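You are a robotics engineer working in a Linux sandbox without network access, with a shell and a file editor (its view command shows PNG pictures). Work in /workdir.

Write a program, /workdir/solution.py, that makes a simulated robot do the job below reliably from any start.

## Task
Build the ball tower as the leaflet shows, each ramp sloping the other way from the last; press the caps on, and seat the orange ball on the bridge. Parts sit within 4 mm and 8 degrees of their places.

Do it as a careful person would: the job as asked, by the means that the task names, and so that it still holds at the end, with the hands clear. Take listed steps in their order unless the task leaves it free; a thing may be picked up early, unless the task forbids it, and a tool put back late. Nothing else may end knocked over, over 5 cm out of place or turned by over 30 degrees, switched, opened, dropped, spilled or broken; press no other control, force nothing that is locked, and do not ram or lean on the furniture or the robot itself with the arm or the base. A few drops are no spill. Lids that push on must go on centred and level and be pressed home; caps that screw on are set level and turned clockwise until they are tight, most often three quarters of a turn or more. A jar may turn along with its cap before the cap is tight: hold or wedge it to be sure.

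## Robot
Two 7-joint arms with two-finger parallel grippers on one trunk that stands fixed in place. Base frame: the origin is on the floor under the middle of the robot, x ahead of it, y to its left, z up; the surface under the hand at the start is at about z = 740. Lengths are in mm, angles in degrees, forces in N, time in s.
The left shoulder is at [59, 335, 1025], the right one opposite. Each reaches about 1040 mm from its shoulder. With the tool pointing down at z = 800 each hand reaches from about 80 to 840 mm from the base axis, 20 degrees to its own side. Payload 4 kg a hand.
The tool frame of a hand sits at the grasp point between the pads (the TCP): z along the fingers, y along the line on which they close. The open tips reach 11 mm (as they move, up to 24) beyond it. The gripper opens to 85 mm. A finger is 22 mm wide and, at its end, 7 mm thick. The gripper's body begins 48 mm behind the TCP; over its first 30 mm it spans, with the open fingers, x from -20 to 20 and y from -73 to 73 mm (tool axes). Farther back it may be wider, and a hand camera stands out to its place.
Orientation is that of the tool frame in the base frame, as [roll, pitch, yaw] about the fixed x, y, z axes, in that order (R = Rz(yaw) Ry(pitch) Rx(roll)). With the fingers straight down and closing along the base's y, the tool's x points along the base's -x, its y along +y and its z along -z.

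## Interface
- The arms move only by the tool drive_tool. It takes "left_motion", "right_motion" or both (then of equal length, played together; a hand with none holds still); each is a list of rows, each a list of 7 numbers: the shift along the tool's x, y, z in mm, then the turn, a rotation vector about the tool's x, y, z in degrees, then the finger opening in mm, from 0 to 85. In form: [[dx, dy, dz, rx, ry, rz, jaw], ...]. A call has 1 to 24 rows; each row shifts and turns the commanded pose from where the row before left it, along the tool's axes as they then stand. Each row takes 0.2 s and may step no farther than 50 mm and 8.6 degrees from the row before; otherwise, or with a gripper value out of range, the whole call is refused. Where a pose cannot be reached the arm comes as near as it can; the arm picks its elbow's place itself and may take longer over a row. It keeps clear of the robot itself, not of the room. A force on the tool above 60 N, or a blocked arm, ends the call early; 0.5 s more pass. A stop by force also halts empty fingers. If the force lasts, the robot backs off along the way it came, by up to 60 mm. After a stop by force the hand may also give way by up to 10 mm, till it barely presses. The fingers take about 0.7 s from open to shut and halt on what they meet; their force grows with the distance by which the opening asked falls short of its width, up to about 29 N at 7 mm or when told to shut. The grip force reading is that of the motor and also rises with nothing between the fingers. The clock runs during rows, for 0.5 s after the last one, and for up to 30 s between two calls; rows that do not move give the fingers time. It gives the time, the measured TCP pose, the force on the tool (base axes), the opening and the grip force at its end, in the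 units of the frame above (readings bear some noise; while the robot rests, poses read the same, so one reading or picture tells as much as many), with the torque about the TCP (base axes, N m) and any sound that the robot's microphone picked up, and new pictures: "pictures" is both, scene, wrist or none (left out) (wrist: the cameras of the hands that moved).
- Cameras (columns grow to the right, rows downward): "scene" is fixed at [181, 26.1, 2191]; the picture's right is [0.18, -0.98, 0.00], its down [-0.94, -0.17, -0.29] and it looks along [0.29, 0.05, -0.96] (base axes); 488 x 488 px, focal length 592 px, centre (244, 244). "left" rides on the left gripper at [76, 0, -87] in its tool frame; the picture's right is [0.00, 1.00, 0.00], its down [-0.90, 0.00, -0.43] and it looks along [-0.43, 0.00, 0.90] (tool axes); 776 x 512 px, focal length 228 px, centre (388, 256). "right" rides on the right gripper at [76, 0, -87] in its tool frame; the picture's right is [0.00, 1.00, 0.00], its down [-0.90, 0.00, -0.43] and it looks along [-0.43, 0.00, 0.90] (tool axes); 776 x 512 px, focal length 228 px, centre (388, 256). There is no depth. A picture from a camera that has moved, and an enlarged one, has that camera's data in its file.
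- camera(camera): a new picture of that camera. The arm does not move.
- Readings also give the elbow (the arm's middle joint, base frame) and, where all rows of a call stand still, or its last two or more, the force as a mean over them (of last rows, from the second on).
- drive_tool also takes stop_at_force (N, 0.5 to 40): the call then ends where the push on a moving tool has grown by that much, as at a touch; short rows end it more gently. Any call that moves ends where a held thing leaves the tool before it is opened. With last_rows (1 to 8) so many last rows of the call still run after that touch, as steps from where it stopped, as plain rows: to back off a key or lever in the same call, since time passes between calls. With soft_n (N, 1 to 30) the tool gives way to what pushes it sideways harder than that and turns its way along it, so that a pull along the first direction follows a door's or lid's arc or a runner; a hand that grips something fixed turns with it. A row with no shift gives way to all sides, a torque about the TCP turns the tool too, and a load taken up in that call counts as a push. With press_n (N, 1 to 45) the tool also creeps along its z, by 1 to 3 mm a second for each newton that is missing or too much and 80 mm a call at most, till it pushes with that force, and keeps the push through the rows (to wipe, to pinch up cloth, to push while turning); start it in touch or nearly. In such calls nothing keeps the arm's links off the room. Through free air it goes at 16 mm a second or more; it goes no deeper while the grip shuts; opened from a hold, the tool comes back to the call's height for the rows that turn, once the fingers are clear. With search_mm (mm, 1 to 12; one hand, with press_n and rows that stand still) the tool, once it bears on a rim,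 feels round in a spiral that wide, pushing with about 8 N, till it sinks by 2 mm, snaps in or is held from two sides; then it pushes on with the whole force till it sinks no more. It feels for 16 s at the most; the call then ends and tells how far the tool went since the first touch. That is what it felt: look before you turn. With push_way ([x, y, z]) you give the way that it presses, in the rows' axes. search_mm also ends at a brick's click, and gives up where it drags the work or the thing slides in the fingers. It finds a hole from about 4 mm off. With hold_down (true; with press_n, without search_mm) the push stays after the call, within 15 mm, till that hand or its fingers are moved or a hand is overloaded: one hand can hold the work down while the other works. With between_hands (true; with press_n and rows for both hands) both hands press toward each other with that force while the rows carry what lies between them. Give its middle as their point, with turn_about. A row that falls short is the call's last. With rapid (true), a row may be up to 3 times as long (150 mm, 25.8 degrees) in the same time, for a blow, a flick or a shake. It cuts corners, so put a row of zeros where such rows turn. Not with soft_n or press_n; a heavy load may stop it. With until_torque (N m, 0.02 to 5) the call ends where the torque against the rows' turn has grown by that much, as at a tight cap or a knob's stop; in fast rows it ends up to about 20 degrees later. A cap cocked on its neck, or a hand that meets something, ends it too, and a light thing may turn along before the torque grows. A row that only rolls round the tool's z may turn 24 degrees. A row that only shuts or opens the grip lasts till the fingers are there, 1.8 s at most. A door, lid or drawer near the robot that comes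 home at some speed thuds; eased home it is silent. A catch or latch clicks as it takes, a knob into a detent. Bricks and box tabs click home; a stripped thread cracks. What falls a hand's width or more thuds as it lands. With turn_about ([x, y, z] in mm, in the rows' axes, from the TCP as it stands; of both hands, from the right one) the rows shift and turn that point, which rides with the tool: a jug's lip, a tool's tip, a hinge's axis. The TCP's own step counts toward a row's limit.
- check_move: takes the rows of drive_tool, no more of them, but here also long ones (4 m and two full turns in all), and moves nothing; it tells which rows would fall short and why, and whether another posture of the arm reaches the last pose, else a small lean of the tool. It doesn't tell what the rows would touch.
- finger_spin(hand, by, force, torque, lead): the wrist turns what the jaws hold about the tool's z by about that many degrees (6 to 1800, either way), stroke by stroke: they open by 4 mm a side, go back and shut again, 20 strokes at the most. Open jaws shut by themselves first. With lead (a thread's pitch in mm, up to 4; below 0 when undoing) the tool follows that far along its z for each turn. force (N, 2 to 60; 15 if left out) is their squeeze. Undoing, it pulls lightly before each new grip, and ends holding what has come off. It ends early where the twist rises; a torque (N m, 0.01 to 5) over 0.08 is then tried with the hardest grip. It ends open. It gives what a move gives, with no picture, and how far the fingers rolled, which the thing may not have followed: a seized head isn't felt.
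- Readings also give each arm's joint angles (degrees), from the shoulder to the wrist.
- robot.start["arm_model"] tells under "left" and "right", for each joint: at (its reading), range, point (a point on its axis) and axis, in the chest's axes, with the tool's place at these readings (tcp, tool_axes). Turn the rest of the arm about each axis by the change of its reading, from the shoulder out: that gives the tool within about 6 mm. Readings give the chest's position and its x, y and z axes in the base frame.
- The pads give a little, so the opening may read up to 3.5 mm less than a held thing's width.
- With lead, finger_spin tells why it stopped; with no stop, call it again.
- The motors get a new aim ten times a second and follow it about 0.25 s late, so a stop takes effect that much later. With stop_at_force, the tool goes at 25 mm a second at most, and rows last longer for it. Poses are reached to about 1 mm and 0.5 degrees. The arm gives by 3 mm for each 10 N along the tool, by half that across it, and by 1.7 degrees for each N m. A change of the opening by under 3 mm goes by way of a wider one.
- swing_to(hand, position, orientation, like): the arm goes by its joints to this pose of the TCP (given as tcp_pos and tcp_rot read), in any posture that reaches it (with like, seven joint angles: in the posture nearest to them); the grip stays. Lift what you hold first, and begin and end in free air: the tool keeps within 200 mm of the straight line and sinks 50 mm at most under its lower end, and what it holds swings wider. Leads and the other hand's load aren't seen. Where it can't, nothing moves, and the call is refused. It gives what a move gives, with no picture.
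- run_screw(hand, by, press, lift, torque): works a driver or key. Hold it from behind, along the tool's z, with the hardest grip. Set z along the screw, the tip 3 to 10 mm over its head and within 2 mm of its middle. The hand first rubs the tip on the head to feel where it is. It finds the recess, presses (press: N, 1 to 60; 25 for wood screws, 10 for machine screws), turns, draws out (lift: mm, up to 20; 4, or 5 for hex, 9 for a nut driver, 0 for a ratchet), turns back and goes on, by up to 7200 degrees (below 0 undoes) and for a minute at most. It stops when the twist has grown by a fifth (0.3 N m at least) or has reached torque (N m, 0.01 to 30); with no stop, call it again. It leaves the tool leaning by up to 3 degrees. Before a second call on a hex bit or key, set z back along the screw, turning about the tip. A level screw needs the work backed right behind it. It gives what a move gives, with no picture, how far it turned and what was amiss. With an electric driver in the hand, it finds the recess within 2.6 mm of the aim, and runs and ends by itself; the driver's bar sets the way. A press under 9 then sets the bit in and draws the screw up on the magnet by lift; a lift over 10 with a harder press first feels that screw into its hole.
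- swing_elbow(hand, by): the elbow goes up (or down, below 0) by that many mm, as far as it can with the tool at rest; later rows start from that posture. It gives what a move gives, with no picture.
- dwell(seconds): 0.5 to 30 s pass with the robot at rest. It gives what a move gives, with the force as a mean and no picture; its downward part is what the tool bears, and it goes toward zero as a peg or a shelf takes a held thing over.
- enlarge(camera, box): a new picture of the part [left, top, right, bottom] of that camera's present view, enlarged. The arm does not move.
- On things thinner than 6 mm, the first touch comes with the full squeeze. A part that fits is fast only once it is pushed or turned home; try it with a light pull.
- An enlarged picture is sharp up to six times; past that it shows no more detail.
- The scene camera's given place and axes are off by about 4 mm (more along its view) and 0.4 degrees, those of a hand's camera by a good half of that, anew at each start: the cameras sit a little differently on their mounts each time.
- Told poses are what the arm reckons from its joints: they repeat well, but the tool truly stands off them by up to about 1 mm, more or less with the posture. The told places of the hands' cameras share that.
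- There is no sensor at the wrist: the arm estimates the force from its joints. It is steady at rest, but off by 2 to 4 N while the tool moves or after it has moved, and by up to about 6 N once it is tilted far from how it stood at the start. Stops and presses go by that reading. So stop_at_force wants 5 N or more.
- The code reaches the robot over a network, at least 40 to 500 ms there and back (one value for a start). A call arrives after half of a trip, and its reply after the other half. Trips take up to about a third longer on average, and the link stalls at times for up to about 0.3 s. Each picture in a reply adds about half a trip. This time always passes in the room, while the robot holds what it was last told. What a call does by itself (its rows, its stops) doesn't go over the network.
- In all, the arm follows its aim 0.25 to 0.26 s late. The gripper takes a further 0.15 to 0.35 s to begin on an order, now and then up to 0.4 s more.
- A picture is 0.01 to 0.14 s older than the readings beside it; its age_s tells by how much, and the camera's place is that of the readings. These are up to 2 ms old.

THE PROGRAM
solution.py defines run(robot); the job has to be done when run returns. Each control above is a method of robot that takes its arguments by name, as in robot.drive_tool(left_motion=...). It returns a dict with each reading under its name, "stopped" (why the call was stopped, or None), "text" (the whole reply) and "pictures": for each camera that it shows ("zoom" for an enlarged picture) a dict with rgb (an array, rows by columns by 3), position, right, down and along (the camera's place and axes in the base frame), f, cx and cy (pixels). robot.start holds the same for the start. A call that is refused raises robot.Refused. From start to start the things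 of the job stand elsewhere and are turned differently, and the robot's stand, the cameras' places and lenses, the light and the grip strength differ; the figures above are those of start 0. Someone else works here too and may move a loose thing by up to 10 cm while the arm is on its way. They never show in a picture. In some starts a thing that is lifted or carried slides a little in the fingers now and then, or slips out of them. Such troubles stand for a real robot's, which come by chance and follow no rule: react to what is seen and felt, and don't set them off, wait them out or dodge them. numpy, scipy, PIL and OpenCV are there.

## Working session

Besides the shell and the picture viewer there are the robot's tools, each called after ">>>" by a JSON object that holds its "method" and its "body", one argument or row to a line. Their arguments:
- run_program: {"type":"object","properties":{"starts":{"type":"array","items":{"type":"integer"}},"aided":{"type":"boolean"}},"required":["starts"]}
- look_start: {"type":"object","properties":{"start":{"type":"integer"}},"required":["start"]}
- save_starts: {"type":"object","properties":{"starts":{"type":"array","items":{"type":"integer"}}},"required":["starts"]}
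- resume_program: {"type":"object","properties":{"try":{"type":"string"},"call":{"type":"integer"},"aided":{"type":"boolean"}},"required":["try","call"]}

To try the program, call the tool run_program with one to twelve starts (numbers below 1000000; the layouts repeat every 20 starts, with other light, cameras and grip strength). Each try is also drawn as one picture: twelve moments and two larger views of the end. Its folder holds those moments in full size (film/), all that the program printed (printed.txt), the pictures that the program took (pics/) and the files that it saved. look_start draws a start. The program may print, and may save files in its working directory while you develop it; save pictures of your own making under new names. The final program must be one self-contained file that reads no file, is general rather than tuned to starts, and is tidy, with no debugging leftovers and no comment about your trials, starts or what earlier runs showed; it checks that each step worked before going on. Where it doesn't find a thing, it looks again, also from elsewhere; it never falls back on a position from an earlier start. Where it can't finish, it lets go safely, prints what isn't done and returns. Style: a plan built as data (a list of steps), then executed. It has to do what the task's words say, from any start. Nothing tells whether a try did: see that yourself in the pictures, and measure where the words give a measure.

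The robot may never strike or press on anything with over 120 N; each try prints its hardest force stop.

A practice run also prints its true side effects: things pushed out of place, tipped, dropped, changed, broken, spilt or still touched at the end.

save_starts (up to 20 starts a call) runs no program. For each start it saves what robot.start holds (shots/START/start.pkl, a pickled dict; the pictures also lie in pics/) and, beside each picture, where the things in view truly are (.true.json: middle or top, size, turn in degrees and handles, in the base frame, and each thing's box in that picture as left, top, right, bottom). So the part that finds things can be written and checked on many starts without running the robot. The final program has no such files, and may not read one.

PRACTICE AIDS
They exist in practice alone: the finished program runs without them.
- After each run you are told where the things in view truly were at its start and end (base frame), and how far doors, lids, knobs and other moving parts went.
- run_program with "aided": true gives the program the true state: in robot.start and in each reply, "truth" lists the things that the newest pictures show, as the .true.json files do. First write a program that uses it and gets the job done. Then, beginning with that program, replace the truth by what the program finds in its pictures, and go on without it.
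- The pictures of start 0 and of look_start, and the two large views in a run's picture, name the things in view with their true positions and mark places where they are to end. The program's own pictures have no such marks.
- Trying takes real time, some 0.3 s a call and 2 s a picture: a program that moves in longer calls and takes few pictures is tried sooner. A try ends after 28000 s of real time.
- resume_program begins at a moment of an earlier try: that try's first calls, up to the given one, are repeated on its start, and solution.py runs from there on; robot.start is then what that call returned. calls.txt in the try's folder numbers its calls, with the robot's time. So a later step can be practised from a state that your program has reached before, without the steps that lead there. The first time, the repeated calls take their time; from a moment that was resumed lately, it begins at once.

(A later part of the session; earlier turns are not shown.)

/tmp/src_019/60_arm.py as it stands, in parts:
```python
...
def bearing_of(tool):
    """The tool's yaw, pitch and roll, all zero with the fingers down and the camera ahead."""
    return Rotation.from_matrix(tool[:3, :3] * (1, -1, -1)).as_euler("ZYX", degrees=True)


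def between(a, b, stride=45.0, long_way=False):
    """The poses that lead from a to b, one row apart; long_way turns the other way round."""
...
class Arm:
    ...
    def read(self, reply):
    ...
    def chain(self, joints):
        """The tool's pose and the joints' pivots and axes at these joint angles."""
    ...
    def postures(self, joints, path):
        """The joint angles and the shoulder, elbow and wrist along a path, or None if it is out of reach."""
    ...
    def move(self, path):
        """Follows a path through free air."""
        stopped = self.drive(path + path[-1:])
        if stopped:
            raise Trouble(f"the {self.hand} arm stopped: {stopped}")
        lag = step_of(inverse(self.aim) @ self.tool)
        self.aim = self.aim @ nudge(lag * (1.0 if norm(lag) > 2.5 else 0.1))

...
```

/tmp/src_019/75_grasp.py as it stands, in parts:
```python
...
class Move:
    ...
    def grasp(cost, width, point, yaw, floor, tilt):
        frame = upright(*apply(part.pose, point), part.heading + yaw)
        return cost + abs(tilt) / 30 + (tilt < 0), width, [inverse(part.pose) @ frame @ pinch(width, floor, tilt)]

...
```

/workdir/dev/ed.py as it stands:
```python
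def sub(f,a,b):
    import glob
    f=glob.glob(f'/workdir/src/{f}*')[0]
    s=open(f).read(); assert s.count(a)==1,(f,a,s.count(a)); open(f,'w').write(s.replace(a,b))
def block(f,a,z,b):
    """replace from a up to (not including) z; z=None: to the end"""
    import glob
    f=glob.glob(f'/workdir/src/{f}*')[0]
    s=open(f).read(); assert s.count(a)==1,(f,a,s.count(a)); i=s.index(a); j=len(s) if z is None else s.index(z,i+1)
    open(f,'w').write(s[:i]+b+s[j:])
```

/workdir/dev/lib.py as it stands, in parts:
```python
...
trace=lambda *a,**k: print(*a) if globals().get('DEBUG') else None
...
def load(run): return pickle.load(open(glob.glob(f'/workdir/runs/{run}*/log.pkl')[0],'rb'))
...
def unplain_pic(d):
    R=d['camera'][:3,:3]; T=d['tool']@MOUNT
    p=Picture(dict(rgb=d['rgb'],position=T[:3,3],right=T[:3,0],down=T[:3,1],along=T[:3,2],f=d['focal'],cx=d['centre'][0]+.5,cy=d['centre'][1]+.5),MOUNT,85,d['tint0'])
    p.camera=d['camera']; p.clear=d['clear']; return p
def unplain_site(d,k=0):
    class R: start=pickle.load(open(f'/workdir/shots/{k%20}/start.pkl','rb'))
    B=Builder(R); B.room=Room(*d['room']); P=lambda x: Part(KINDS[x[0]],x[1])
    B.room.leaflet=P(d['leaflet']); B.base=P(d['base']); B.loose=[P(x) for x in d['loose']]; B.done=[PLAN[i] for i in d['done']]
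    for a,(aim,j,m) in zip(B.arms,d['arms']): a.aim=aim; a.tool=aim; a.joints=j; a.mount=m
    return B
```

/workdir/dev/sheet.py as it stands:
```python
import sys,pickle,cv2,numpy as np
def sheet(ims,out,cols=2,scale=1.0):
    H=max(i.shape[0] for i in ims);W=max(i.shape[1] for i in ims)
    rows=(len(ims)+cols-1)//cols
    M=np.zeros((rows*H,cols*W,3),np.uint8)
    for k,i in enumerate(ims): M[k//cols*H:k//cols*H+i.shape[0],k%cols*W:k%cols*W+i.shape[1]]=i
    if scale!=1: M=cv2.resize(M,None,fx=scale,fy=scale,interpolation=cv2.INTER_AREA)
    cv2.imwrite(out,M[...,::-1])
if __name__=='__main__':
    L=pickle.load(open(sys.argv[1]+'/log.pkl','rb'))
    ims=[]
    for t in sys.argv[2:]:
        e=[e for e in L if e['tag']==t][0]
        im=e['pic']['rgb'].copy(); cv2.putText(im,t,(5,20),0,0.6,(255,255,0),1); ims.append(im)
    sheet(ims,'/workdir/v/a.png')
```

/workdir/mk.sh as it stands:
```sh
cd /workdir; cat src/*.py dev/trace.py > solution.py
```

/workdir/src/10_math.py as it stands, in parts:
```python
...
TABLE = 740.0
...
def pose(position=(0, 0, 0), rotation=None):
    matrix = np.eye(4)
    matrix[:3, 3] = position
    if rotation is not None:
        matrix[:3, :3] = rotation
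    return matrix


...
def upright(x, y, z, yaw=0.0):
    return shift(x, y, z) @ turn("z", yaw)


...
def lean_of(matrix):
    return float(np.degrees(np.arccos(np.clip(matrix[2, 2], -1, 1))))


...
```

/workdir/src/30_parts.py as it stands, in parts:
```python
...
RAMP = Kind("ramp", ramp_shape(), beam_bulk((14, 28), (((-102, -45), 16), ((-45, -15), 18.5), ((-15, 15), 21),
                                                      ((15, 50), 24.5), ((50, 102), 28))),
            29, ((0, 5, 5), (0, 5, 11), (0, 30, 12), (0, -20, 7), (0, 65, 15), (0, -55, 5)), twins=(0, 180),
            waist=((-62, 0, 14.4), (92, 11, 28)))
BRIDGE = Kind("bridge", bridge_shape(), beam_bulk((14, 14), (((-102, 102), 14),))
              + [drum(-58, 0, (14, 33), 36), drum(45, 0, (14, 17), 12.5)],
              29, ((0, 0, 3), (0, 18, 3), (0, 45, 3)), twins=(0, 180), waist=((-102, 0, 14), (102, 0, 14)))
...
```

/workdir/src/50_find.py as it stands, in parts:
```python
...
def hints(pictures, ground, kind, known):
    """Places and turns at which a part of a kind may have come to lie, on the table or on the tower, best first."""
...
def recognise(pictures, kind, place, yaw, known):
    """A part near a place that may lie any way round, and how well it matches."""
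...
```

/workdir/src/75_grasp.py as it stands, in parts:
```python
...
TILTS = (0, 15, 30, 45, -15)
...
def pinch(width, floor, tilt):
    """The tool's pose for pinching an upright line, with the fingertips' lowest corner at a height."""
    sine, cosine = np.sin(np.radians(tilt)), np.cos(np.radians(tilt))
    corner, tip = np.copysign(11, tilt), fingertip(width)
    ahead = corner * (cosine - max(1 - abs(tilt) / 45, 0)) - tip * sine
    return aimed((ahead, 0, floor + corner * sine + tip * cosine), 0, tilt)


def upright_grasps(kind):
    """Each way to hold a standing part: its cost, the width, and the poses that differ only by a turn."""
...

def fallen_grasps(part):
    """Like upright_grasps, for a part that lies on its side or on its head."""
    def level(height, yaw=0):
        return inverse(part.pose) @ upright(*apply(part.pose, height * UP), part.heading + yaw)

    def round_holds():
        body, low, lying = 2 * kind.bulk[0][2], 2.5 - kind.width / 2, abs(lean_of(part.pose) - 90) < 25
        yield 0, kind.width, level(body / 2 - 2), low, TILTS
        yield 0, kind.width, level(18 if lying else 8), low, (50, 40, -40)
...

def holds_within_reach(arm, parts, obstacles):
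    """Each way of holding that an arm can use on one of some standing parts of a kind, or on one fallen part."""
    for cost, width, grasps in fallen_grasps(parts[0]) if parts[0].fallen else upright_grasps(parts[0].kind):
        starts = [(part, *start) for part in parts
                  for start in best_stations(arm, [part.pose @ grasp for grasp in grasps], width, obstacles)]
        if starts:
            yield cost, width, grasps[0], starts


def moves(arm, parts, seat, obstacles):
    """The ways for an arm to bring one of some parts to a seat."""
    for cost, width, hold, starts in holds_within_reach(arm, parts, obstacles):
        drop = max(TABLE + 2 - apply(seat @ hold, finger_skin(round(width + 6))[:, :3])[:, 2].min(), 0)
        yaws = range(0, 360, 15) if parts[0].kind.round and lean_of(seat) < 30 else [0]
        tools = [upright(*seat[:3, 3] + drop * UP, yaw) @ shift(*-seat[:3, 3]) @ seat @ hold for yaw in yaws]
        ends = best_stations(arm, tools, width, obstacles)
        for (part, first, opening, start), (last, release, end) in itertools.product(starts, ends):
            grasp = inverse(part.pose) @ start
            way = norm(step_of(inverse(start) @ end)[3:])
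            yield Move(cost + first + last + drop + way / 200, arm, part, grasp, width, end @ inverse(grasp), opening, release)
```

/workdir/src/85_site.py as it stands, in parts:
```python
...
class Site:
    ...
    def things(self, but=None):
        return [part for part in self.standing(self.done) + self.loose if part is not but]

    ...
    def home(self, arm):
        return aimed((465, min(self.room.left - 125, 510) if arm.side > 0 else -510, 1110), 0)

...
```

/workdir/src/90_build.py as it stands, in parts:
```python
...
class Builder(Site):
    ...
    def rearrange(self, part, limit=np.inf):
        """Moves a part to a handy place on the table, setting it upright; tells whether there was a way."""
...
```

```bash
cd /workdir; grep -n "recognise" runs/021_start174/trace.txt runs/020_start169/trace.txt runs/020_start166/trace.txt | awk 'NR%3==0' | cut -c1-150 | head -40; tail -3 runs/021_start17[478]/printed.txt
```

```text
runs/021_start174/trace.txt:164: 619 c219   recognise blue pillar [ 508.8 -298.7  751.3] -259 89 0.93 [p37]
runs/021_start174/trace.txt:294:1211 c433   recognise bridge [552.2  13.4 756. ] -168 0 0.94 [p82]
runs/021_start174/trace.txt:299:1247 c439   recognise ball [635.2  59.7 748.4] 0 0 1.03 [p85]
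runs/021_start174/trace.txt:341:1453 c493   recognise bridge [552.2  13.4 755.5] -168 0 0.95 [p98]
runs/021_start174/trace.txt:347:1488 c499   recognise ball [635.3  59.5 748.7] 0 0 1.03 [p101]
runs/021_start174/trace.txt:378:1589 c523   recognise bridge [552.1  13.4 755.6] -168 0 0.94 [p110]
runs/021_start174/trace.txt:409:1704 c547   recognise bridge [552.2  13.5 755.7] -168 0 0.94 [p119]
runs/021_start174/trace.txt:414:1741 c554   recognise ball [635.4  59.5 749.1] 0 0 1.03 [p122]
runs/021_start174/trace.txt:443:1839 c578   recognise bridge [552.1  13.5 755.7] -168 0 0.95 [p131]
runs/021_start174/trace.txt:449:1868 c584   recognise ball [635.3  59.5 749.2] 0 0 1.03 [p134]
runs/020_start169/trace.txt:192: 706 c259   recognise red pillar [ 522.2 -110.4  750.9] 46 90 0.85 [p45]
runs/020_start169/trace.txt:243: 871 c326   recognise blue pillar [343.4  27.6 770.9] -211 90 0.86 [p61]
runs/020_start169/trace.txt:249: 890 c333   recognise red pillar [ 522.1 -110.3  751. ] 45 91 0.82 [p64]
runs/020_start169/trace.txt:311:1109 c406   recognise ramp [486.8  75.6 751. ] 174 176 0.54 [p80]
runs/020_start169/trace.txt:315:1136 c413   recognise ramp [477.7  20.8 777.7] 178 172 0.87 [p83]
runs/020_start169/trace.txt:328:1165 c419   recognise run-out [506.9  76.  762.8] 175 79 0.74 [p86]
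runs/020_start169/trace.txt:334:1190 c426   recognise red pillar [ 522.2 -110.3  750.7] 46 89 0.85 [p89]
runs/020_start169/trace.txt:373:1280 c457   recognise ramp [467.   79.8 751.8] -6 11 0.78 [p98]
runs/020_start169/trace.txt:383:1306 c464   recognise run-out [535.5  33.7 811.2] 174 103 0.74 [p101]
runs/020_start169/trace.txt:389:1328 c471   recognise red pillar [ 522.2 -110.4  750.9] 45 89 0.84 [p104]
runs/020_start169/trace.txt:429:1399 c495   recognise ramp [485.9  77.9 751. ] -6 10 0.83 [p113]
runs/020_start169/trace.txt:440:1423 c502   recognise run-out [447.9  32.7 844.4] 173 97 0.81 [p116]
runs/020_start169/trace.txt:446:1446 c510   recognise red pillar [ 522.3 -110.4  750.6] 45 89 0.84 [p119]
runs/020_start169/trace.txt:483:1560 c549   recognise ramp [469.8  79.1 751.3] -5 168 0.55 [p128]
runs/020_start169/trace.txt:487:1587 c556   recognise ramp [478.1  18.6 795.4] 178 8 0.90 [p131]
runs/020_start169/trace.txt:500:1616 c562   recognise run-out [457.7  82.8 774. ] 174 79 0.81 [p134]
runs/020_start169/trace.txt:506:1642 c570   recognise red pillar [ 522.2 -110.4  750.4] 45 89 0.85 [p137]
runs/020_start169/trace.txt:547:1730 c601   recognise ramp [473.6  80.3 756.2] 175 171 0.54 [p146]
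runs/020_start169/trace.txt:551:1754 c608   recognise ramp [477.9  18.8 795.2] 178 8 0.91 [p149]
runs/020_start169/trace.txt:564:1788 c615   recognise run-out [444.7  83.6 772.3] 173 79 0.77 [p152]
runs/020_start169/trace.txt:570:1814 c622   recognise red pillar [ 522.4 -110.3  750.6] 45 90 0.80 [p155]
runs/020_start166/trace.txt:145: 615 c248   recognise red pillar [ 517.7 -138.8  752. ] -265 89 0.68 [p40]
runs/020_start166/trace.txt:195: 752 c301   recognise ramp [430.3 175.8 767.3] 6 90 0.81 [p53]
runs/020_start166/trace.txt:200: 771 c308   recognise red pillar [ 516.8 -138.9  751.3] -264 90 0.68 [p56]
runs/020_start166/trace.txt:242: 843 c335   recognise ramp [430.4 175.9 767.4] 6 90 0.81 [p66]
runs/020_start166/trace.txt:247: 862 c342   recognise red pillar [ 517.4 -139.   751.2] -265 89 0.71 [p69]
runs/020_start166/trace.txt:289: 949 c376   recognise ramp [430.3 176.  767.3] 6 89 0.82 [p79]
runs/020_start166/trace.txt:294: 972 c383   recognise red pillar [ 516.7 -138.9  751.3] -264 89 0.69 [p82]
runs/020_start166/trace.txt:336:1104 c424   recognise ramp [ 210.3 -453.2  844.2] -179 103 0.16 [p92]
runs/020_start166/trace.txt:340:1134 c432   recognise ramp [491.7 131.5 794.4] -94 95 0.24 [p95]tail: option used in invalid context -- 3
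```

```bash
cd /workdir; python3 - <<'E'
import sys,cv2
sys.path.insert(0,'dev')
from sheet import sheet
L=[('021_start174',80),('021_start174',81),('021_start174',84),('020_start169',43),('020_start169',78),('020_start169',79),('020_start166',38),('020_start166',39),('020_start166',52)]
sheet([cv2.imread(f'runs/{r}/p{n:03d}.jpg')[...,::-1] for r,n in L],'v/a.png',cols=3,scale=.6)
E
```

```text
(no output)
```

View /workdir/v/a.png

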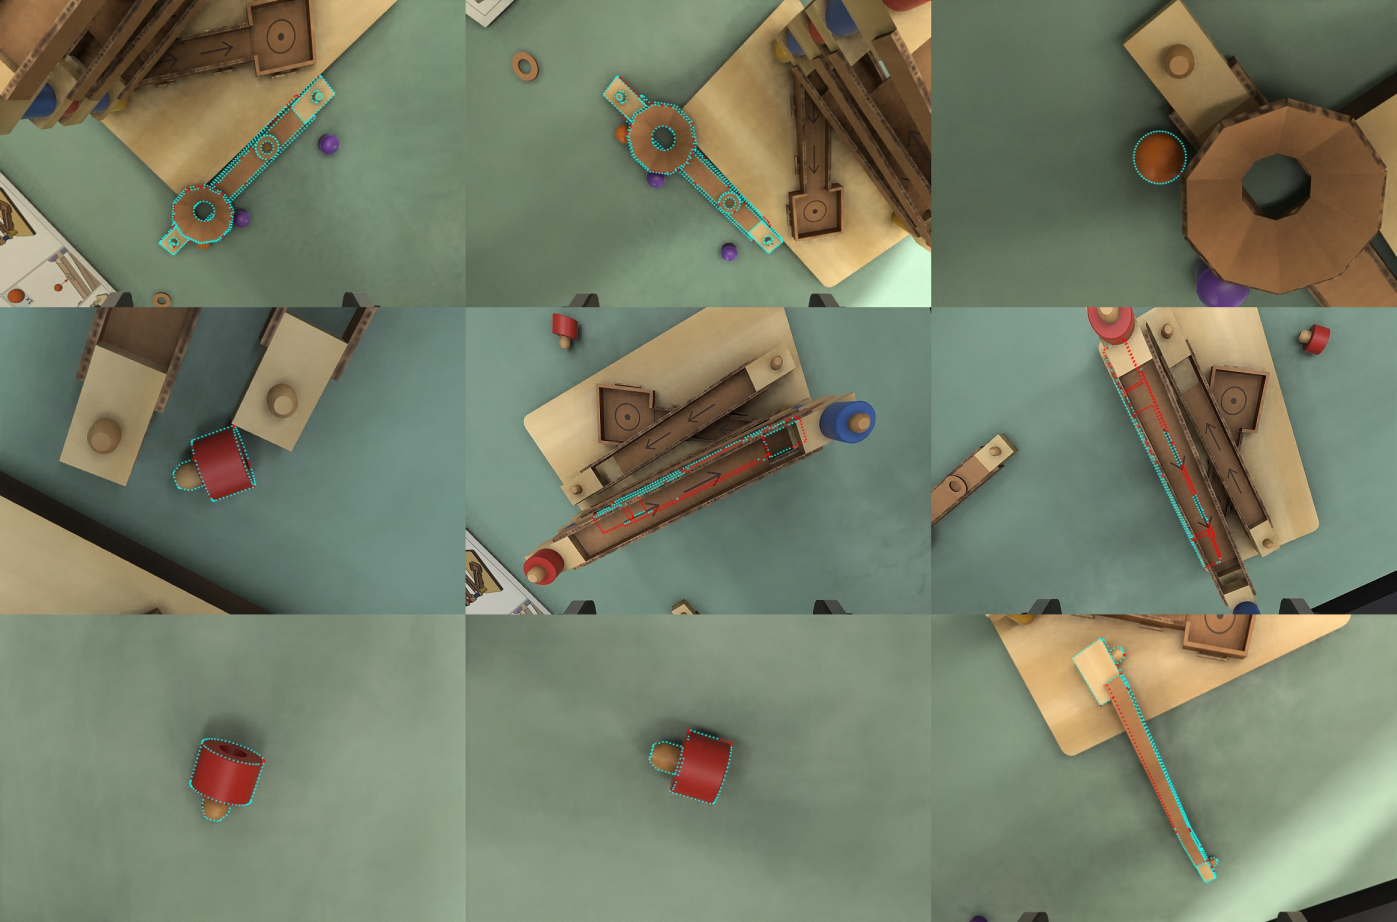

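```bash
cd /workdir; cat > /tmp/e.py <<'E'
exec(open('/workdir/dev/ed.py').read())
sub('75','''def fallen_grasps(part):''','''def end_grasps(part):
    """Like upright_grasps, by the end blocks of a ramp or the bridge that lies hemmed in."""
    for x, yaw, tilt in itertools.product((-119, 119), (0, 180), (*TILTS, -30, -45)):
        yield 10 + abs(tilt) / 15, 23, [upright(x, 0, 0, yaw) @ pinch(23, 4, tilt)]


def grasps_of(part, for_tower):
    if part.fallen:
        return fallen_grasps(part)
    return [*upright_grasps(part.kind), *(end_grasps(part) if part.kind in (RAMP, BRIDGE) and not for_tower else ())]


def fallen_grasps(part):''')
sub('75','def end_grasps(part):','def end_grasps():')
sub('75','*(end_grasps(part) if','*(end_grasps() if')
sub('75','def holds_within_reach(arm, parts, obstacles):','def holds_within_reach(arm, parts, obstacles, for_tower=False):')
sub('75','in fallen_grasps(parts[0]) if parts[0].fallen else upright_grasps(parts[0].kind):','in grasps_of(parts[0], for_tower):')
sub('75','in holds_within_reach(arm, parts, obstacles):\n        drop','in holds_within_reach(arm, parts, obstacles, seat[2, 3] > TABLE + 50):\n        drop')
E
python3 /tmp/e.py
cat > /tmp/t.py <<'E'
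exec(open('/workdir/dev/lib.py').read())
def fake(move):
    print('   MOVE',move.arm.hand,'%.1f'%move.cost,'w%.0f'%move.width,move.grasp[:3,3].round(),bearing_of(move.part.pose@move.grasp).round(),bearing_of(move.goal@move.grasp).round(),move.goal[:3,3].round(),round(lean_of(move.goal)),'%ds'%(time.time()-t),flush=True)
for r,s,c,k,pl,y in [x for i,x in enumerate((('021',171,448,BRIDGE,(570,155,805),279),('021',174,433,BRIDGE,None,0),('020',169,413,RAMP,'h',0),('020',166,301,RAMP,None,0))) if i%2==int(sys.argv[1])]:
    P,S,name,place,yaw=pickle.load(open(f'/workdir/runs/{r}_start{s}/d{c}.pkl','rb')); P=[unplain_pic(p) for p in P]; B=unplain_site(S,s)
    if pl=='h':
        cs=[int(x) for x in re.findall(r' c(\d+) dump',open(f'/workdir/runs/{r}_start{s}/trace.txt').read())]; c0=max(x for x in cs if x<=c)
        O=[unplain_pic(p) for p in pickle.load(open(f'/workdir/runs/{r}_start{s}/d{c0}.pkl','rb'))[0]]
        pl,y=hints(O,B.room.ground,k,B.things()+[B.room.leaflet])[0]
    if pl is not None: place,yaw=np.array(pl,float),y
    part,sc=recognise(P,k,place,yaw,B.things()); print(s,part.middle,part.heading,lean_of(part.pose),sc)
    for a in B.arms: a.aim=a.tool=B.home(a); a.joints=a.postures(a.joints,between(a.chain(a.joints)[0],B.home(a),20))[-1][0] if a.postures(a.joints,between(a.chain(a.joints)[0],B.home(a),20)) else a.joints
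    B.loose.append(part); B.shift_to=fake; t=time.time(); print(s,B.rearrange(part),'%ds'%(time.time()-t))
E
python3 /tmp/t.py 0 > /tmp/a.txt & python3 /tmp/t.py 1; wait; cat /tmp/a.txt
```

```text
174 [552.19  13.39 755.97] -167.72686118817796 0.10746728897391092 0.9013010359887988
   MOVE right 16.7 w23 [-119.   -0.   29.] [12.  0. -0.] [180.   0.   0.] [415. 110. 740.] 0 5s
174 True 5s
166 [430.34 175.93 767.45] 6.074584764458204 89.04115016913266 0.9274131274131274
   MOVE right 21.1 w15 [-52.  36.   8.] [ 1.  8. -0.] [-105.    4.  -58.] [ 390. -106.  748.] 32 17s
166 True 17s
171 [571.77 153.98 794.68] -78.25924073463565 0.30064213055739514 0.922982730320598
   MOVE left 14.8 w23 [-119.    0.   29.] [-78.   0.   0.] [90.  0. -0.] [310.  90. 740.] 0 2s
171 True 2s
169 [478.18  18.64 794.96] 177.8827996799502 7.234530705936887 0.9286064870223286
169 False 0s
```

```bash
cd /workdir; sh mk.sh; python3 -c "import ast;ast.parse(open('solution.py').read())"
```

```text
(no output)
```

>>> {"method": "run_program", "body": {
  "starts": [179,180,181,182,183,184],
  "aided": true
}}

```text
start 179: the program ran to its end; ended at 783 s after 350 calls; force stops 0; side effects: none; picture: runs/022_start179/film.png
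truly, at the start (base frame, mm): tower base middle [396.0, 217.0, 755.0], turned -30.0 degrees; run-out middle [685.0, 259.0, 754.0], turned 54.0 degrees; catch pad middle [691.0, 44.0, 749.0], turned 75.0 degrees; yellow pillar middle [628.0, -162.0, 764.0], turned -1.0 degrees; yellow pillar middle [321.0, -188.0, 764.0], turned -11.0 degrees; tower ramp middle [518.0, 572.0, 759.0], turned -91.0 degrees; blue pillar middle [402.0, -152.0, 760.0], turned -112.0 degrees; red pillar middle [653.0, 117.0, 753.0], turned -100.0 degrees; tower ramp middle [520.0, -125.0, 759.0], turned -93.0 degrees; blue pillar middle [686.0, -42.0, 760.0], turned 33.0 degrees; red pillar middle [573.0, -265.0, 753.0], turned -158.0 degrees; tower ramp middle [641.0, 518.0, 759.0], turned -66.0 degrees; blue pillar middle [604.0, 103.0, 760.0], turned 102.0 degrees; red pillar middle [696.0, -191.0, 753.0], turned -148.0 degrees; tower ramp middle [572.0, -100.0, 759.0], turned 90.0 degrees; blue pillar middle [765.0, -126.0, 760.0], turned -110.0 degrees
truly, at the end (base frame, mm): tower base middle [396.0, 217.0, 755.0], turned -30.0 degrees; run-out middle [374.0, 253.0, 774.0], turned 118.0 degrees; catch pad middle [416.0, 174.0, 769.0], turned -62.0 degrees; yellow pillar middle [319.0, 313.0, 784.0], turned 60.0 degrees; yellow pillar middle [519.0, 199.0, 784.0], turned -11.0 degrees; tower ramp middle [419.0, 256.0, 861.0], turned 150.0 degrees; blue pillar middle [519.0, 198.0, 875.0], turned -111.0 degrees; red pillar middle [519.0, 198.0, 839.0], turned -101.0 degrees; tower ramp middle [419.0, 256.0, 817.0], turned -30.0 degrees; blue pillar middle [320.0, 314.0, 919.0], turned 48.0 degrees; red pillar middle [320.0, 314.0, 970.0], turned -145.0 degrees; tower ramp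 middle [419.0, 256.0, 904.0], turned -30.0 degrees; blue pillar middle [319.0, 313.0, 832.0], turned 101.0 degrees; red pillar middle [320.0, 314.0, 882.0], turned -119.0 degrees; tower ramp middle [419.0, 256.0, 948.0], turned 150.0 degrees; blue pillar middle [519.0, 198.0, 963.0], turned -97.0 degrees
The tower stands, with its caps on and the ball on the bridge.

start 180: the program ran to its end; ended at 834 s after 380 calls; force stops 0; side effects: none; picture: runs/022_start180/film.png
truly, at the start (base frame, mm): tower base middle [557.0, 115.0, 755.0], turned -90.0 degrees; run-out middle [684.0, 91.0, 754.0], turned -98.0 degrees; catch pad middle [418.0, 192.0, 749.0], turned -82.0 degrees; yellow pillar middle [435.0, -31.0, 764.0], turned -87.0 degrees; yellow pillar middle [730.0, -214.0, 764.0], turned 157.0 degrees; tower ramp middle [418.0, 427.0, 759.0], turned 56.0 degrees; blue pillar middle [713.0, -360.0, 760.0], turned 102.0 degrees; red pillar middle [376.0, 11.0, 753.0], turned 123.0 degrees; tower ramp middle [507.0, -184.0, 759.0], turned -88.0 degrees; blue pillar middle [664.0, -141.0, 760.0], turned 32.0 degrees; red pillar middle [825.0, -244.0, 753.0], turned -25.0 degrees; tower ramp middle [550.0, 455.0, 759.0], turned -89.0 degrees; blue pillar middle [755.0, -130.0, 760.0], turned 99.0 degrees; red pillar middle [399.0, -156.0, 753.0], turned 159.0 degrees; tower ramp middle [588.0, -215.0, 759.0], turned -86.0 degrees; blue pillar middle [681.0, -217.0, 760.0], turned -69.0 degrees
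truly, at the end (base frame, mm): tower base middle [557.0, 115.0, 755.0], turned -90.0 degrees; run-out middle [577.0, 154.0, 774.0], turned 58.0 degrees; catch pad middle [529.0, 77.0, 769.0], turned -122.0 degrees; yellow pillar middle [602.0, 230.0, 784.0], turned -102.0 degrees; yellow pillar middle [602.0, 0.0, 784.0], turned 157.0 degrees; tower ramp middle [602.0, 115.0, 904.0], turned -90.0 degrees; blue pillar middle [602.0, 0.0, 963.0], turned 101.0 degrees; red pillar middle [602.0, 0.0, 926.0], turned 107.0 degrees; tower ramp middle [602.0, 115.0, 861.0], turned 90.0 degrees; blue pillar middle [602.0, 230.0, 832.0], turned 31.0 degrees; red pillar middle [602.0, 230.0, 970.0], turned -11.0 degrees; tower ramp middle [602.0, 115.0, 817.0], turned -90.0 degrees; blue pillar middle [603.0, 230.0, 919.0], turned 81.0 degrees; red pillar middle [602.0, 0.0, 839.0], turned 144.0 degrees; tower ramp middle [602.0, 115.0, 948.0], turned 90.0 degrees; blue pillar middle [602.0, 0.0, 875.0], turned -68.0 degrees
The tower stands, with its caps on and the ball on the bridge.

start 181: the program ran to its end; ended at 974 s after 433 calls; force stops 0; side effects: none; picture: runs/022_start181/film.png
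truly, at the start (base frame, mm): tower base middle [557.0, 115.0, 755.0], turned -90.0 degrees; run-out middle [707.0, 141.0, 754.0], turned -33.0 degrees; catch pad middle [733.0, 3.0, 749.0], turned -170.0 degrees; yellow pillar middle [683.0, -403.0, 764.0], turned -63.0 degrees; yellow pillar middle [737.0, -277.0, 764.0], turned 102.0 degrees; tower ramp middle [464.0, 457.0, 759.0], turned -91.0 degrees; blue pillar middle [480.0, -203.0, 760.0], turned 66.0 degrees; red pillar middle [689.0, -142.0, 753.0], turned -117.0 degrees; tower ramp middle [527.0, -239.0, 759.0], turned -91.0 degrees; blue pillar middle [384.0, -162.0, 760.0], turned -144.0 degrees; red pillar middle [637.0, -344.0, 753.0], turned -36.0 degrees; tower ramp middle [562.0, 471.0, 759.0], turned -84.0 degrees; blue pillar middle [850.0, -241.0, 760.0], turned -136.0 degrees; red pillar middle [626.0, -193.0, 753.0], turned 31.0 degrees; tower ramp middle [572.0, -200.0, 759.0], turned 90.0 degrees; blue pillar middle [738.0, -88.0, 760.0], turned 57.0 degrees
truly, at the end (base frame, mm): tower base middle [529.0, 48.0, 755.0], turned -91.0 degrees; run-out middle [550.0, 85.0, 774.0], turned 57.0 degrees; catch pad middle [501.0, 10.0, 769.0], turned -123.0 degrees; yellow pillar middle [572.0, -68.0, 784.0], turned -65.0 degrees; yellow pillar middle [577.0, 162.0, 784.0], turned 131.0 degrees; tower ramp middle [575.0, 47.0, 948.0], turned 89.0 degrees; blue pillar middle [572.0, -68.0, 875.0], turned 64.0 degrees; red pillar middle [572.0, -67.0, 839.0], turned -74.0 degrees; tower ramp middle [575.0, 47.0, 817.0], turned -91.0 degrees; blue pillar middle [578.0, 162.0, 832.0], turned -155.0 degrees; red pillar middle [578.0, 162.0, 970.0], turned -9.0 degrees; tower ramp middle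 [575.0, 47.0, 904.0], turned -91.0 degrees; blue pillar middle [572.0, -68.0, 963.0], turned -124.0 degrees; red pillar middle [578.0, 162.0, 882.0], turned 14.0 degrees; tower ramp middle [575.0, 47.0, 861.0], turned 89.0 degrees; red pillar middle [572.0, -68.0, 926.0], turned -48.0 degrees
Setback: the seat of the catch pad is not where it was.
The tower stands, with its caps on and the ball on the bridge.

start 182: the program ran to its end; ended at 938 s after 443 calls; force stops 0; side effects: none; picture: runs/022_start182/film.png
truly, at the start (base frame, mm): tower base middle [449.0, 59.0, 755.0], turned -2.0 degrees; run-out middle [646.0, -250.0, 754.0], turned -76.0 degrees; catch pad middle [705.0, -123.0, 749.0], turned -155.0 degrees; yellow pillar middle [516.0, -505.0, 764.0], turned -135.0 degrees; yellow pillar middle [702.0, -363.0, 764.0], turned -53.0 degrees; tower ramp middle [445.0, 312.0, 759.0], turned -114.0 degrees; blue pillar middle [363.0, -63.0, 760.0], turned 127.0 degrees; red pillar middle [665.0, -492.0, 753.0], turned -174.0 degrees; tower ramp middle [512.0, -276.0, 759.0], turned -93.0 degrees; blue pillar middle [633.0, -111.0, 760.0], turned -171.0 degrees; red pillar middle [293.0, -221.0, 753.0], turned 90.0 degrees; tower ramp middle [571.0, 302.0, 759.0], turned -86.0 degrees; blue pillar middle [716.0, -229.0, 760.0], turned -117.0 degrees; red pillar middle [635.0, 46.0, 753.0], turned 63.0 degrees; tower ramp middle [577.0, -180.0, 759.0], turned 87.0 degrees; blue pillar middle [333.0, -292.0, 760.0], turned -34.0 degrees
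truly, at the end (base frame, mm): tower base middle [450.0, 60.0, 755.0], turned -2.0 degrees; run-out middle [412.0, 82.0, 774.0], turned 146.0 degrees; catch pad middle [486.0, 31.0, 769.0], turned -34.0 degrees; yellow pillar middle [336.0, 109.0, 784.0], turned -120.0 degrees; yellow pillar middle [566.0, 100.0, 784.0], turned -36.0 degrees; tower ramp middle [451.0, 104.0, 948.0], turned 178.0 degrees; blue pillar middle [336.0, 109.0, 832.0], turned 122.0 degrees; red pillar middle [337.0, 109.0, 970.0], turned -174.0 degrees; tower ramp middle [451.0, 104.0, 861.0], turned 178.0 degrees; blue pillar middle [566.0, 99.0, 875.0], turned -177.0 degrees; red pillar middle [336.0, 109.0, 882.0], turned 132.0 degrees; tower ramp middle [451.0, 105.0, 817.0], turned -2.0 degrees; blue pillar middle [336.0, 109.0, 919.0], turned -103.0 degrees; red pillar middle [566.0, 99.0, 926.0], turned 92.0 degrees; tower ramp middle [451.0, 104.0, 904.0], turned -2.0 degrees; blue pillar middle [566.0, 99.0, 963.0], turned -37.0 degrees
Setback: the right arm stopped: stopped in row 13 (right hand): the held thing left the tool; the commanded pose is now the measured one.
Setback: the left arm stopped: stopped in row 3 (left hand): the held thing left the tool; the commanded pose is now the measured one.
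Setback: the ramp is not where it was.
The tower stands, with its caps on and the ball on the bridge.

start 183: the program ran to its end; ended at 847 s after 373 calls; force stops 0; side effects: none; picture: runs/022_start183/film.png
truly, at the start (base frame, mm): tower base middle [557.0, -85.0, 755.0], turned -90.0 degrees; run-out middle [681.0, -15.0, 754.0], turned -86.0 degrees; catch pad middle [796.0, -369.0, 749.0], turned 148.0 degrees; yellow pillar middle [631.0, -377.0, 764.0], turned 5.0 degrees; yellow pillar middle [647.0, -335.0, 764.0], turned 164.0 degrees; tower ramp middle [351.0, 76.0, 759.0], turned 111.0 degrees; blue pillar middle [374.0, -339.0, 760.0], turned -107.0 degrees; red pillar middle [743.0, -203.0, 753.0], turned 152.0 degrees; tower ramp middle [513.0, -374.0, 759.0], turned -96.0 degrees; blue pillar middle [726.0, -433.0, 760.0], turned 177.0 degrees; red pillar middle [649.0, -503.0, 753.0], turned 136.0 degrees; tower ramp middle [554.0, 270.0, 759.0], turned -73.0 degrees; blue pillar middle [438.0, -263.0, 760.0], turned 135.0 degrees; red pillar middle [687.0, -220.0, 753.0], turned 28.0 degrees; tower ramp middle [572.0, -400.0, 759.0], turned 90.0 degrees; blue pillar middle [671.0, -396.0, 760.0], turned -1.0 degrees
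truly, at the end (base frame, mm): tower base middle [557.0, -85.0, 755.0], turned -90.0 degrees; run-out middle [577.0, -48.0, 774.0], turned 58.0 degrees; catch pad middle [530.0, -123.0, 769.0], turned -122.0 degrees; yellow pillar middle [602.0, -200.0, 784.0], turned 10.0 degrees; yellow pillar middle [602.0, 30.0, 784.0], turned -167.0 degrees; tower ramp middle [602.0, -85.0, 861.0], turned 90.0 degrees; blue pillar middle [603.0, -200.0, 963.0], turned -107.0 degrees; red pillar middle [602.0, 30.0, 882.0], turned -147.0 degrees; tower ramp middle [602.0, -85.0, 817.0], turned -90.0 degrees; blue pillar middle [603.0, -200.0, 875.0], turned 176.0 degrees; red pillar middle [603.0, -200.0, 926.0], turned 147.0 degrees; tower ramp middle [602.0, -85.0, 904.0], turned -90.0 degrees; blue pillar middle [602.0, 30.0, 919.0], turned 136.0 degrees; red pillar middle [603.0, -200.0, 839.0], turned 28.0 degrees; tower ramp middle [602.0, -85.0, 948.0], turned 90.0 degrees; blue pillar middle [602.0, 30.0, 832.0], turned 0.0 degrees
Setback: the left arm stopped: stopped in row 10 (left hand): the held thing left the tool; the commanded pose is now the measured one.
The tower stands, with its caps on and the ball on the bridge.

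start 184: the program ran to its end; ended at 842 s after 383 calls; force stops 0; side effects: none; picture: runs/022_start184/film.png
truly, at the start (base frame, mm): tower base middle [557.0, 115.0, 755.0], turned -90.0 degrees; run-out middle [416.0, 112.0, 754.0], turned -112.0 degrees; catch pad middle [829.0, -162.0, 749.0], turned -95.0 degrees; yellow pillar middle [468.0, -85.0, 764.0], turned 60.0 degrees; yellow pillar middle [805.0, -240.0, 764.0], turned 101.0 degrees; tower ramp middle [492.0, 465.0, 759.0], turned 84.0 degrees; blue pillar middle [534.0, -164.0, 760.0], turned 133.0 degrees; red pillar middle [565.0, -359.0, 753.0], turned -63.0 degrees; tower ramp middle [371.0, -305.0, 759.0], turned -25.0 degrees; blue pillar middle [418.0, -157.0, 760.0], turned -159.0 degrees; red pillar middle [720.0, -227.0, 753.0], turned -123.0 degrees; tower ramp middle [574.0, 456.0, 759.0], turned -91.0 degrees; blue pillar middle [721.0, 143.0, 760.0], turned -178.0 degrees; red pillar middle [701.0, 81.0, 753.0], turned 137.0 degrees; tower ramp middle [613.0, -182.0, 759.0], turned 103.0 degrees; blue pillar middle [480.0, -160.0, 760.0], turned -49.0 degrees
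truly, at the end (base frame, mm): tower base middle [557.0, 115.0, 755.0], turned -90.0 degrees; run-out middle [578.0, 154.0, 774.0], turned 58.0 degrees; catch pad middle [529.0, 78.0, 769.0], turned -122.0 degrees; yellow pillar middle [602.0, 231.0, 784.0], turned 60.0 degrees; yellow pillar middle [602.0, 1.0, 784.0], turned 102.0 degrees; tower ramp middle [602.0, 116.0, 861.0], turned 91.0 degrees; blue pillar middle [600.0, 231.0, 919.0], turned 135.0 degrees; red pillar middle [600.0, 230.0, 970.0], turned -24.0 degrees; tower ramp middle [602.0, 116.0, 904.0], turned -89.0 degrees; blue pillar middle [601.0, 231.0, 832.0], turned -158.0 degrees; red pillar middle [601.0, 231.0, 882.0], turned -107.0 degrees; tower ramp middle [602.0, 116.0, 817.0], turned -90.0 degrees; blue pillar middle [603.0, 0.0, 963.0], turned -131.0 degrees; red pillar middle [603.0, 1.0, 839.0], turned 124.0 degrees; tower ramp middle [602.0, 116.0, 948.0], turned 91.0 degrees; blue pillar middle [603.0, 1.0, 875.0], turned -48.0 degrees
The tower stands, with its caps on and the ball on the bridge.
```

```bash
cd /workdir; cp -r src /tmp/src_022; ls runs/022_start182/film; for s in 181 182 183; do grep -A400 -m1 TROUBLE runs/022_start$s/trace.txt | grep "TROUBLE\|STEP 0\|recog\|audit\|stock\|hint\|propped.* 7[45][5-9]" | cut -c1-150 | head -40; echo; done; grep -B3 TROUBLE runs/022_start182/trace.txt | cut -c1-150
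```

```text
00_0s.png
01_25s.png
02_51s.png
03_119s.png
04_155s.png
05_204s.png
06_266s.png
07_364s.png
08_453s.png
09_643s.png
10_798s.png
11_938s.png
 408 c90 TROUBLE the seat of the catch pad is not where it was 
 440 c108 audit base [ 0.4 -2.8 -0. ] 0.03 
 452 c108   propped? run-out 0.74 0.87 1.7 745.8 
 457 c108   hint run-out [708. 139. 755.] 147.0 0.87 
 457 c108   hint run-out [768. 151. 755.] 63.0 0.25 
 495 c115   recognise run-out [707.8 140.7 754.4] -33 0 0.96 [p10]
 495 c115   recognise run-out [707.8 140.7 754.4] -33 0 0.96 [p11]
 495 c115   recognise run-out [707.8 140.7 754.4] -33 0 0.96 [p12]
 495 c115 stock 21 1 
 497 c115 STEP 0 catch pad right [733.8   2.6] cost 6.3 [  9.9 -19.5   1.5] [-90. -15.   0.] 61.0 72.0 

 309 c107 TROUBLE the right arm stopped: stopped in row 13 (right hand): the held thing left the tool; the commanded pose is now the measured one 
 334 c124 audit base [-0.7 -0.1  0. ] 0.87 
 361 c124 stock 19 3 
 362 c124 audit 2 run-out 0.83 [ 1.2  0.4 -1.1  0.2  0.1  0.3] 
 362 c124 audit 2 catch pad 0.87 [-1.5 -0.2 -0.2 -0.2  0.1  0.3] 
 635 c222 TROUBLE the left arm stopped: stopped in row 3 (left hand): the held thing left the tool; the commanded pose is now the measured one 
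 665 c239 audit base [-0.5  0.   0. ] 0.87 
 676 c239 stock 13 9 
 677 c239 audit 6 ramp 0.88 [ 0.8 -0.6 -1.  -0.   0.1 -0. ] 
 677 c239 audit 2 run-out 0.73 [ 0.8 -0.4  0.1  0.1  0.   0.4] 
 677 c239 audit 2 catch pad 0.88 [-1.5 -0.1  0.  -0.2 -0.   0.2] 
 881 c315 TROUBLE the ramp is not where it was 
 906 c332 audit base [-0.4 -0.   0. ] 0.87 
 911 c332 stock 8 14 
 911 c332 audit 9 red pillar 0.86 [ 0.5  0.6 -0.3 -0.   0.1  0. ] 
 911 c332 audit 9 blue pillar 0.78 [ 0.9  0.6 -0.1  0.  -0.  -0. ] 
 911 c332 audit 2 run-out 0.73 [ 0.5 -0.6 -0.2  0.   0.1  0.3] 
 912 c332 audit 2 catch pad 0.84 [-1.4  0.4 -0.7  0.   0.   0. ] 

1227 c338 TROUBLE the left arm stopped: stopped in row 10 (left hand): the held thing left the tool; the commanded pose is now the measured one 
1256 c355 audit base [-0.6 -0.1  0. ] 0.87 
1257 c355 stock 2 20 
1257 c355 audit 13 cap 0.94 [-0.3  0.7 -1.8  0.  -0.   0. ] 
1257 c355 audit 13 cap 0.97 [ 0.3 -0.6 -0.9  0.  -0.1  0. ] 
1257 c355 audit 2 run-out 0.76 [-1.  -0.2 -0.7 -0.1 -0.1 -0.1] 
1257 c355 audit 2 catch pad 0.82 [ 0.5 -0.1 -0.6  0.  -0.1 -0.1] 

 299 c99 pick yellow pillar [ 0.3 -0.7  0.2] match 0.99 [p11]
 303 c103 width 22.9 
 307 c105   ! drive_tool stopped in row 13 (right hand): the held thing left the tool; the commanded None e 
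 309 c107 TROUBLE the right arm stopped: stopped in row 13 (right hand): the held thing left the tool; the commanded pose is now the measured one 
--
 624 c214 pick blue pillar [ 0.4 -0.5  0.4] match 1.00 [p36]
 630 c218 width 22.9 
 633 c220   ! drive_tool stopped in row 3 (left hand): the held thing left the tool; the commanded p None e 
 635 c222 TROUBLE the left arm stopped: stopped in row 3 (left hand): the held thing left the tool; the commanded pose is now the measured one 
--
 876 c313 STEP 10 ramp left [443.2 312.2] cost 4.3 [65.3 -0.   0. ] [-2.3  0.  -0. ] 38.0 45.0 
 881 c315   propped? ramp 0.00 0.01 9.2 753.8 
 881 c315 pick ramp [ 4.7 -1.7  0. ] match 0.00 [p58]
 881 c315 TROUBLE the ramp is not where it was 
```

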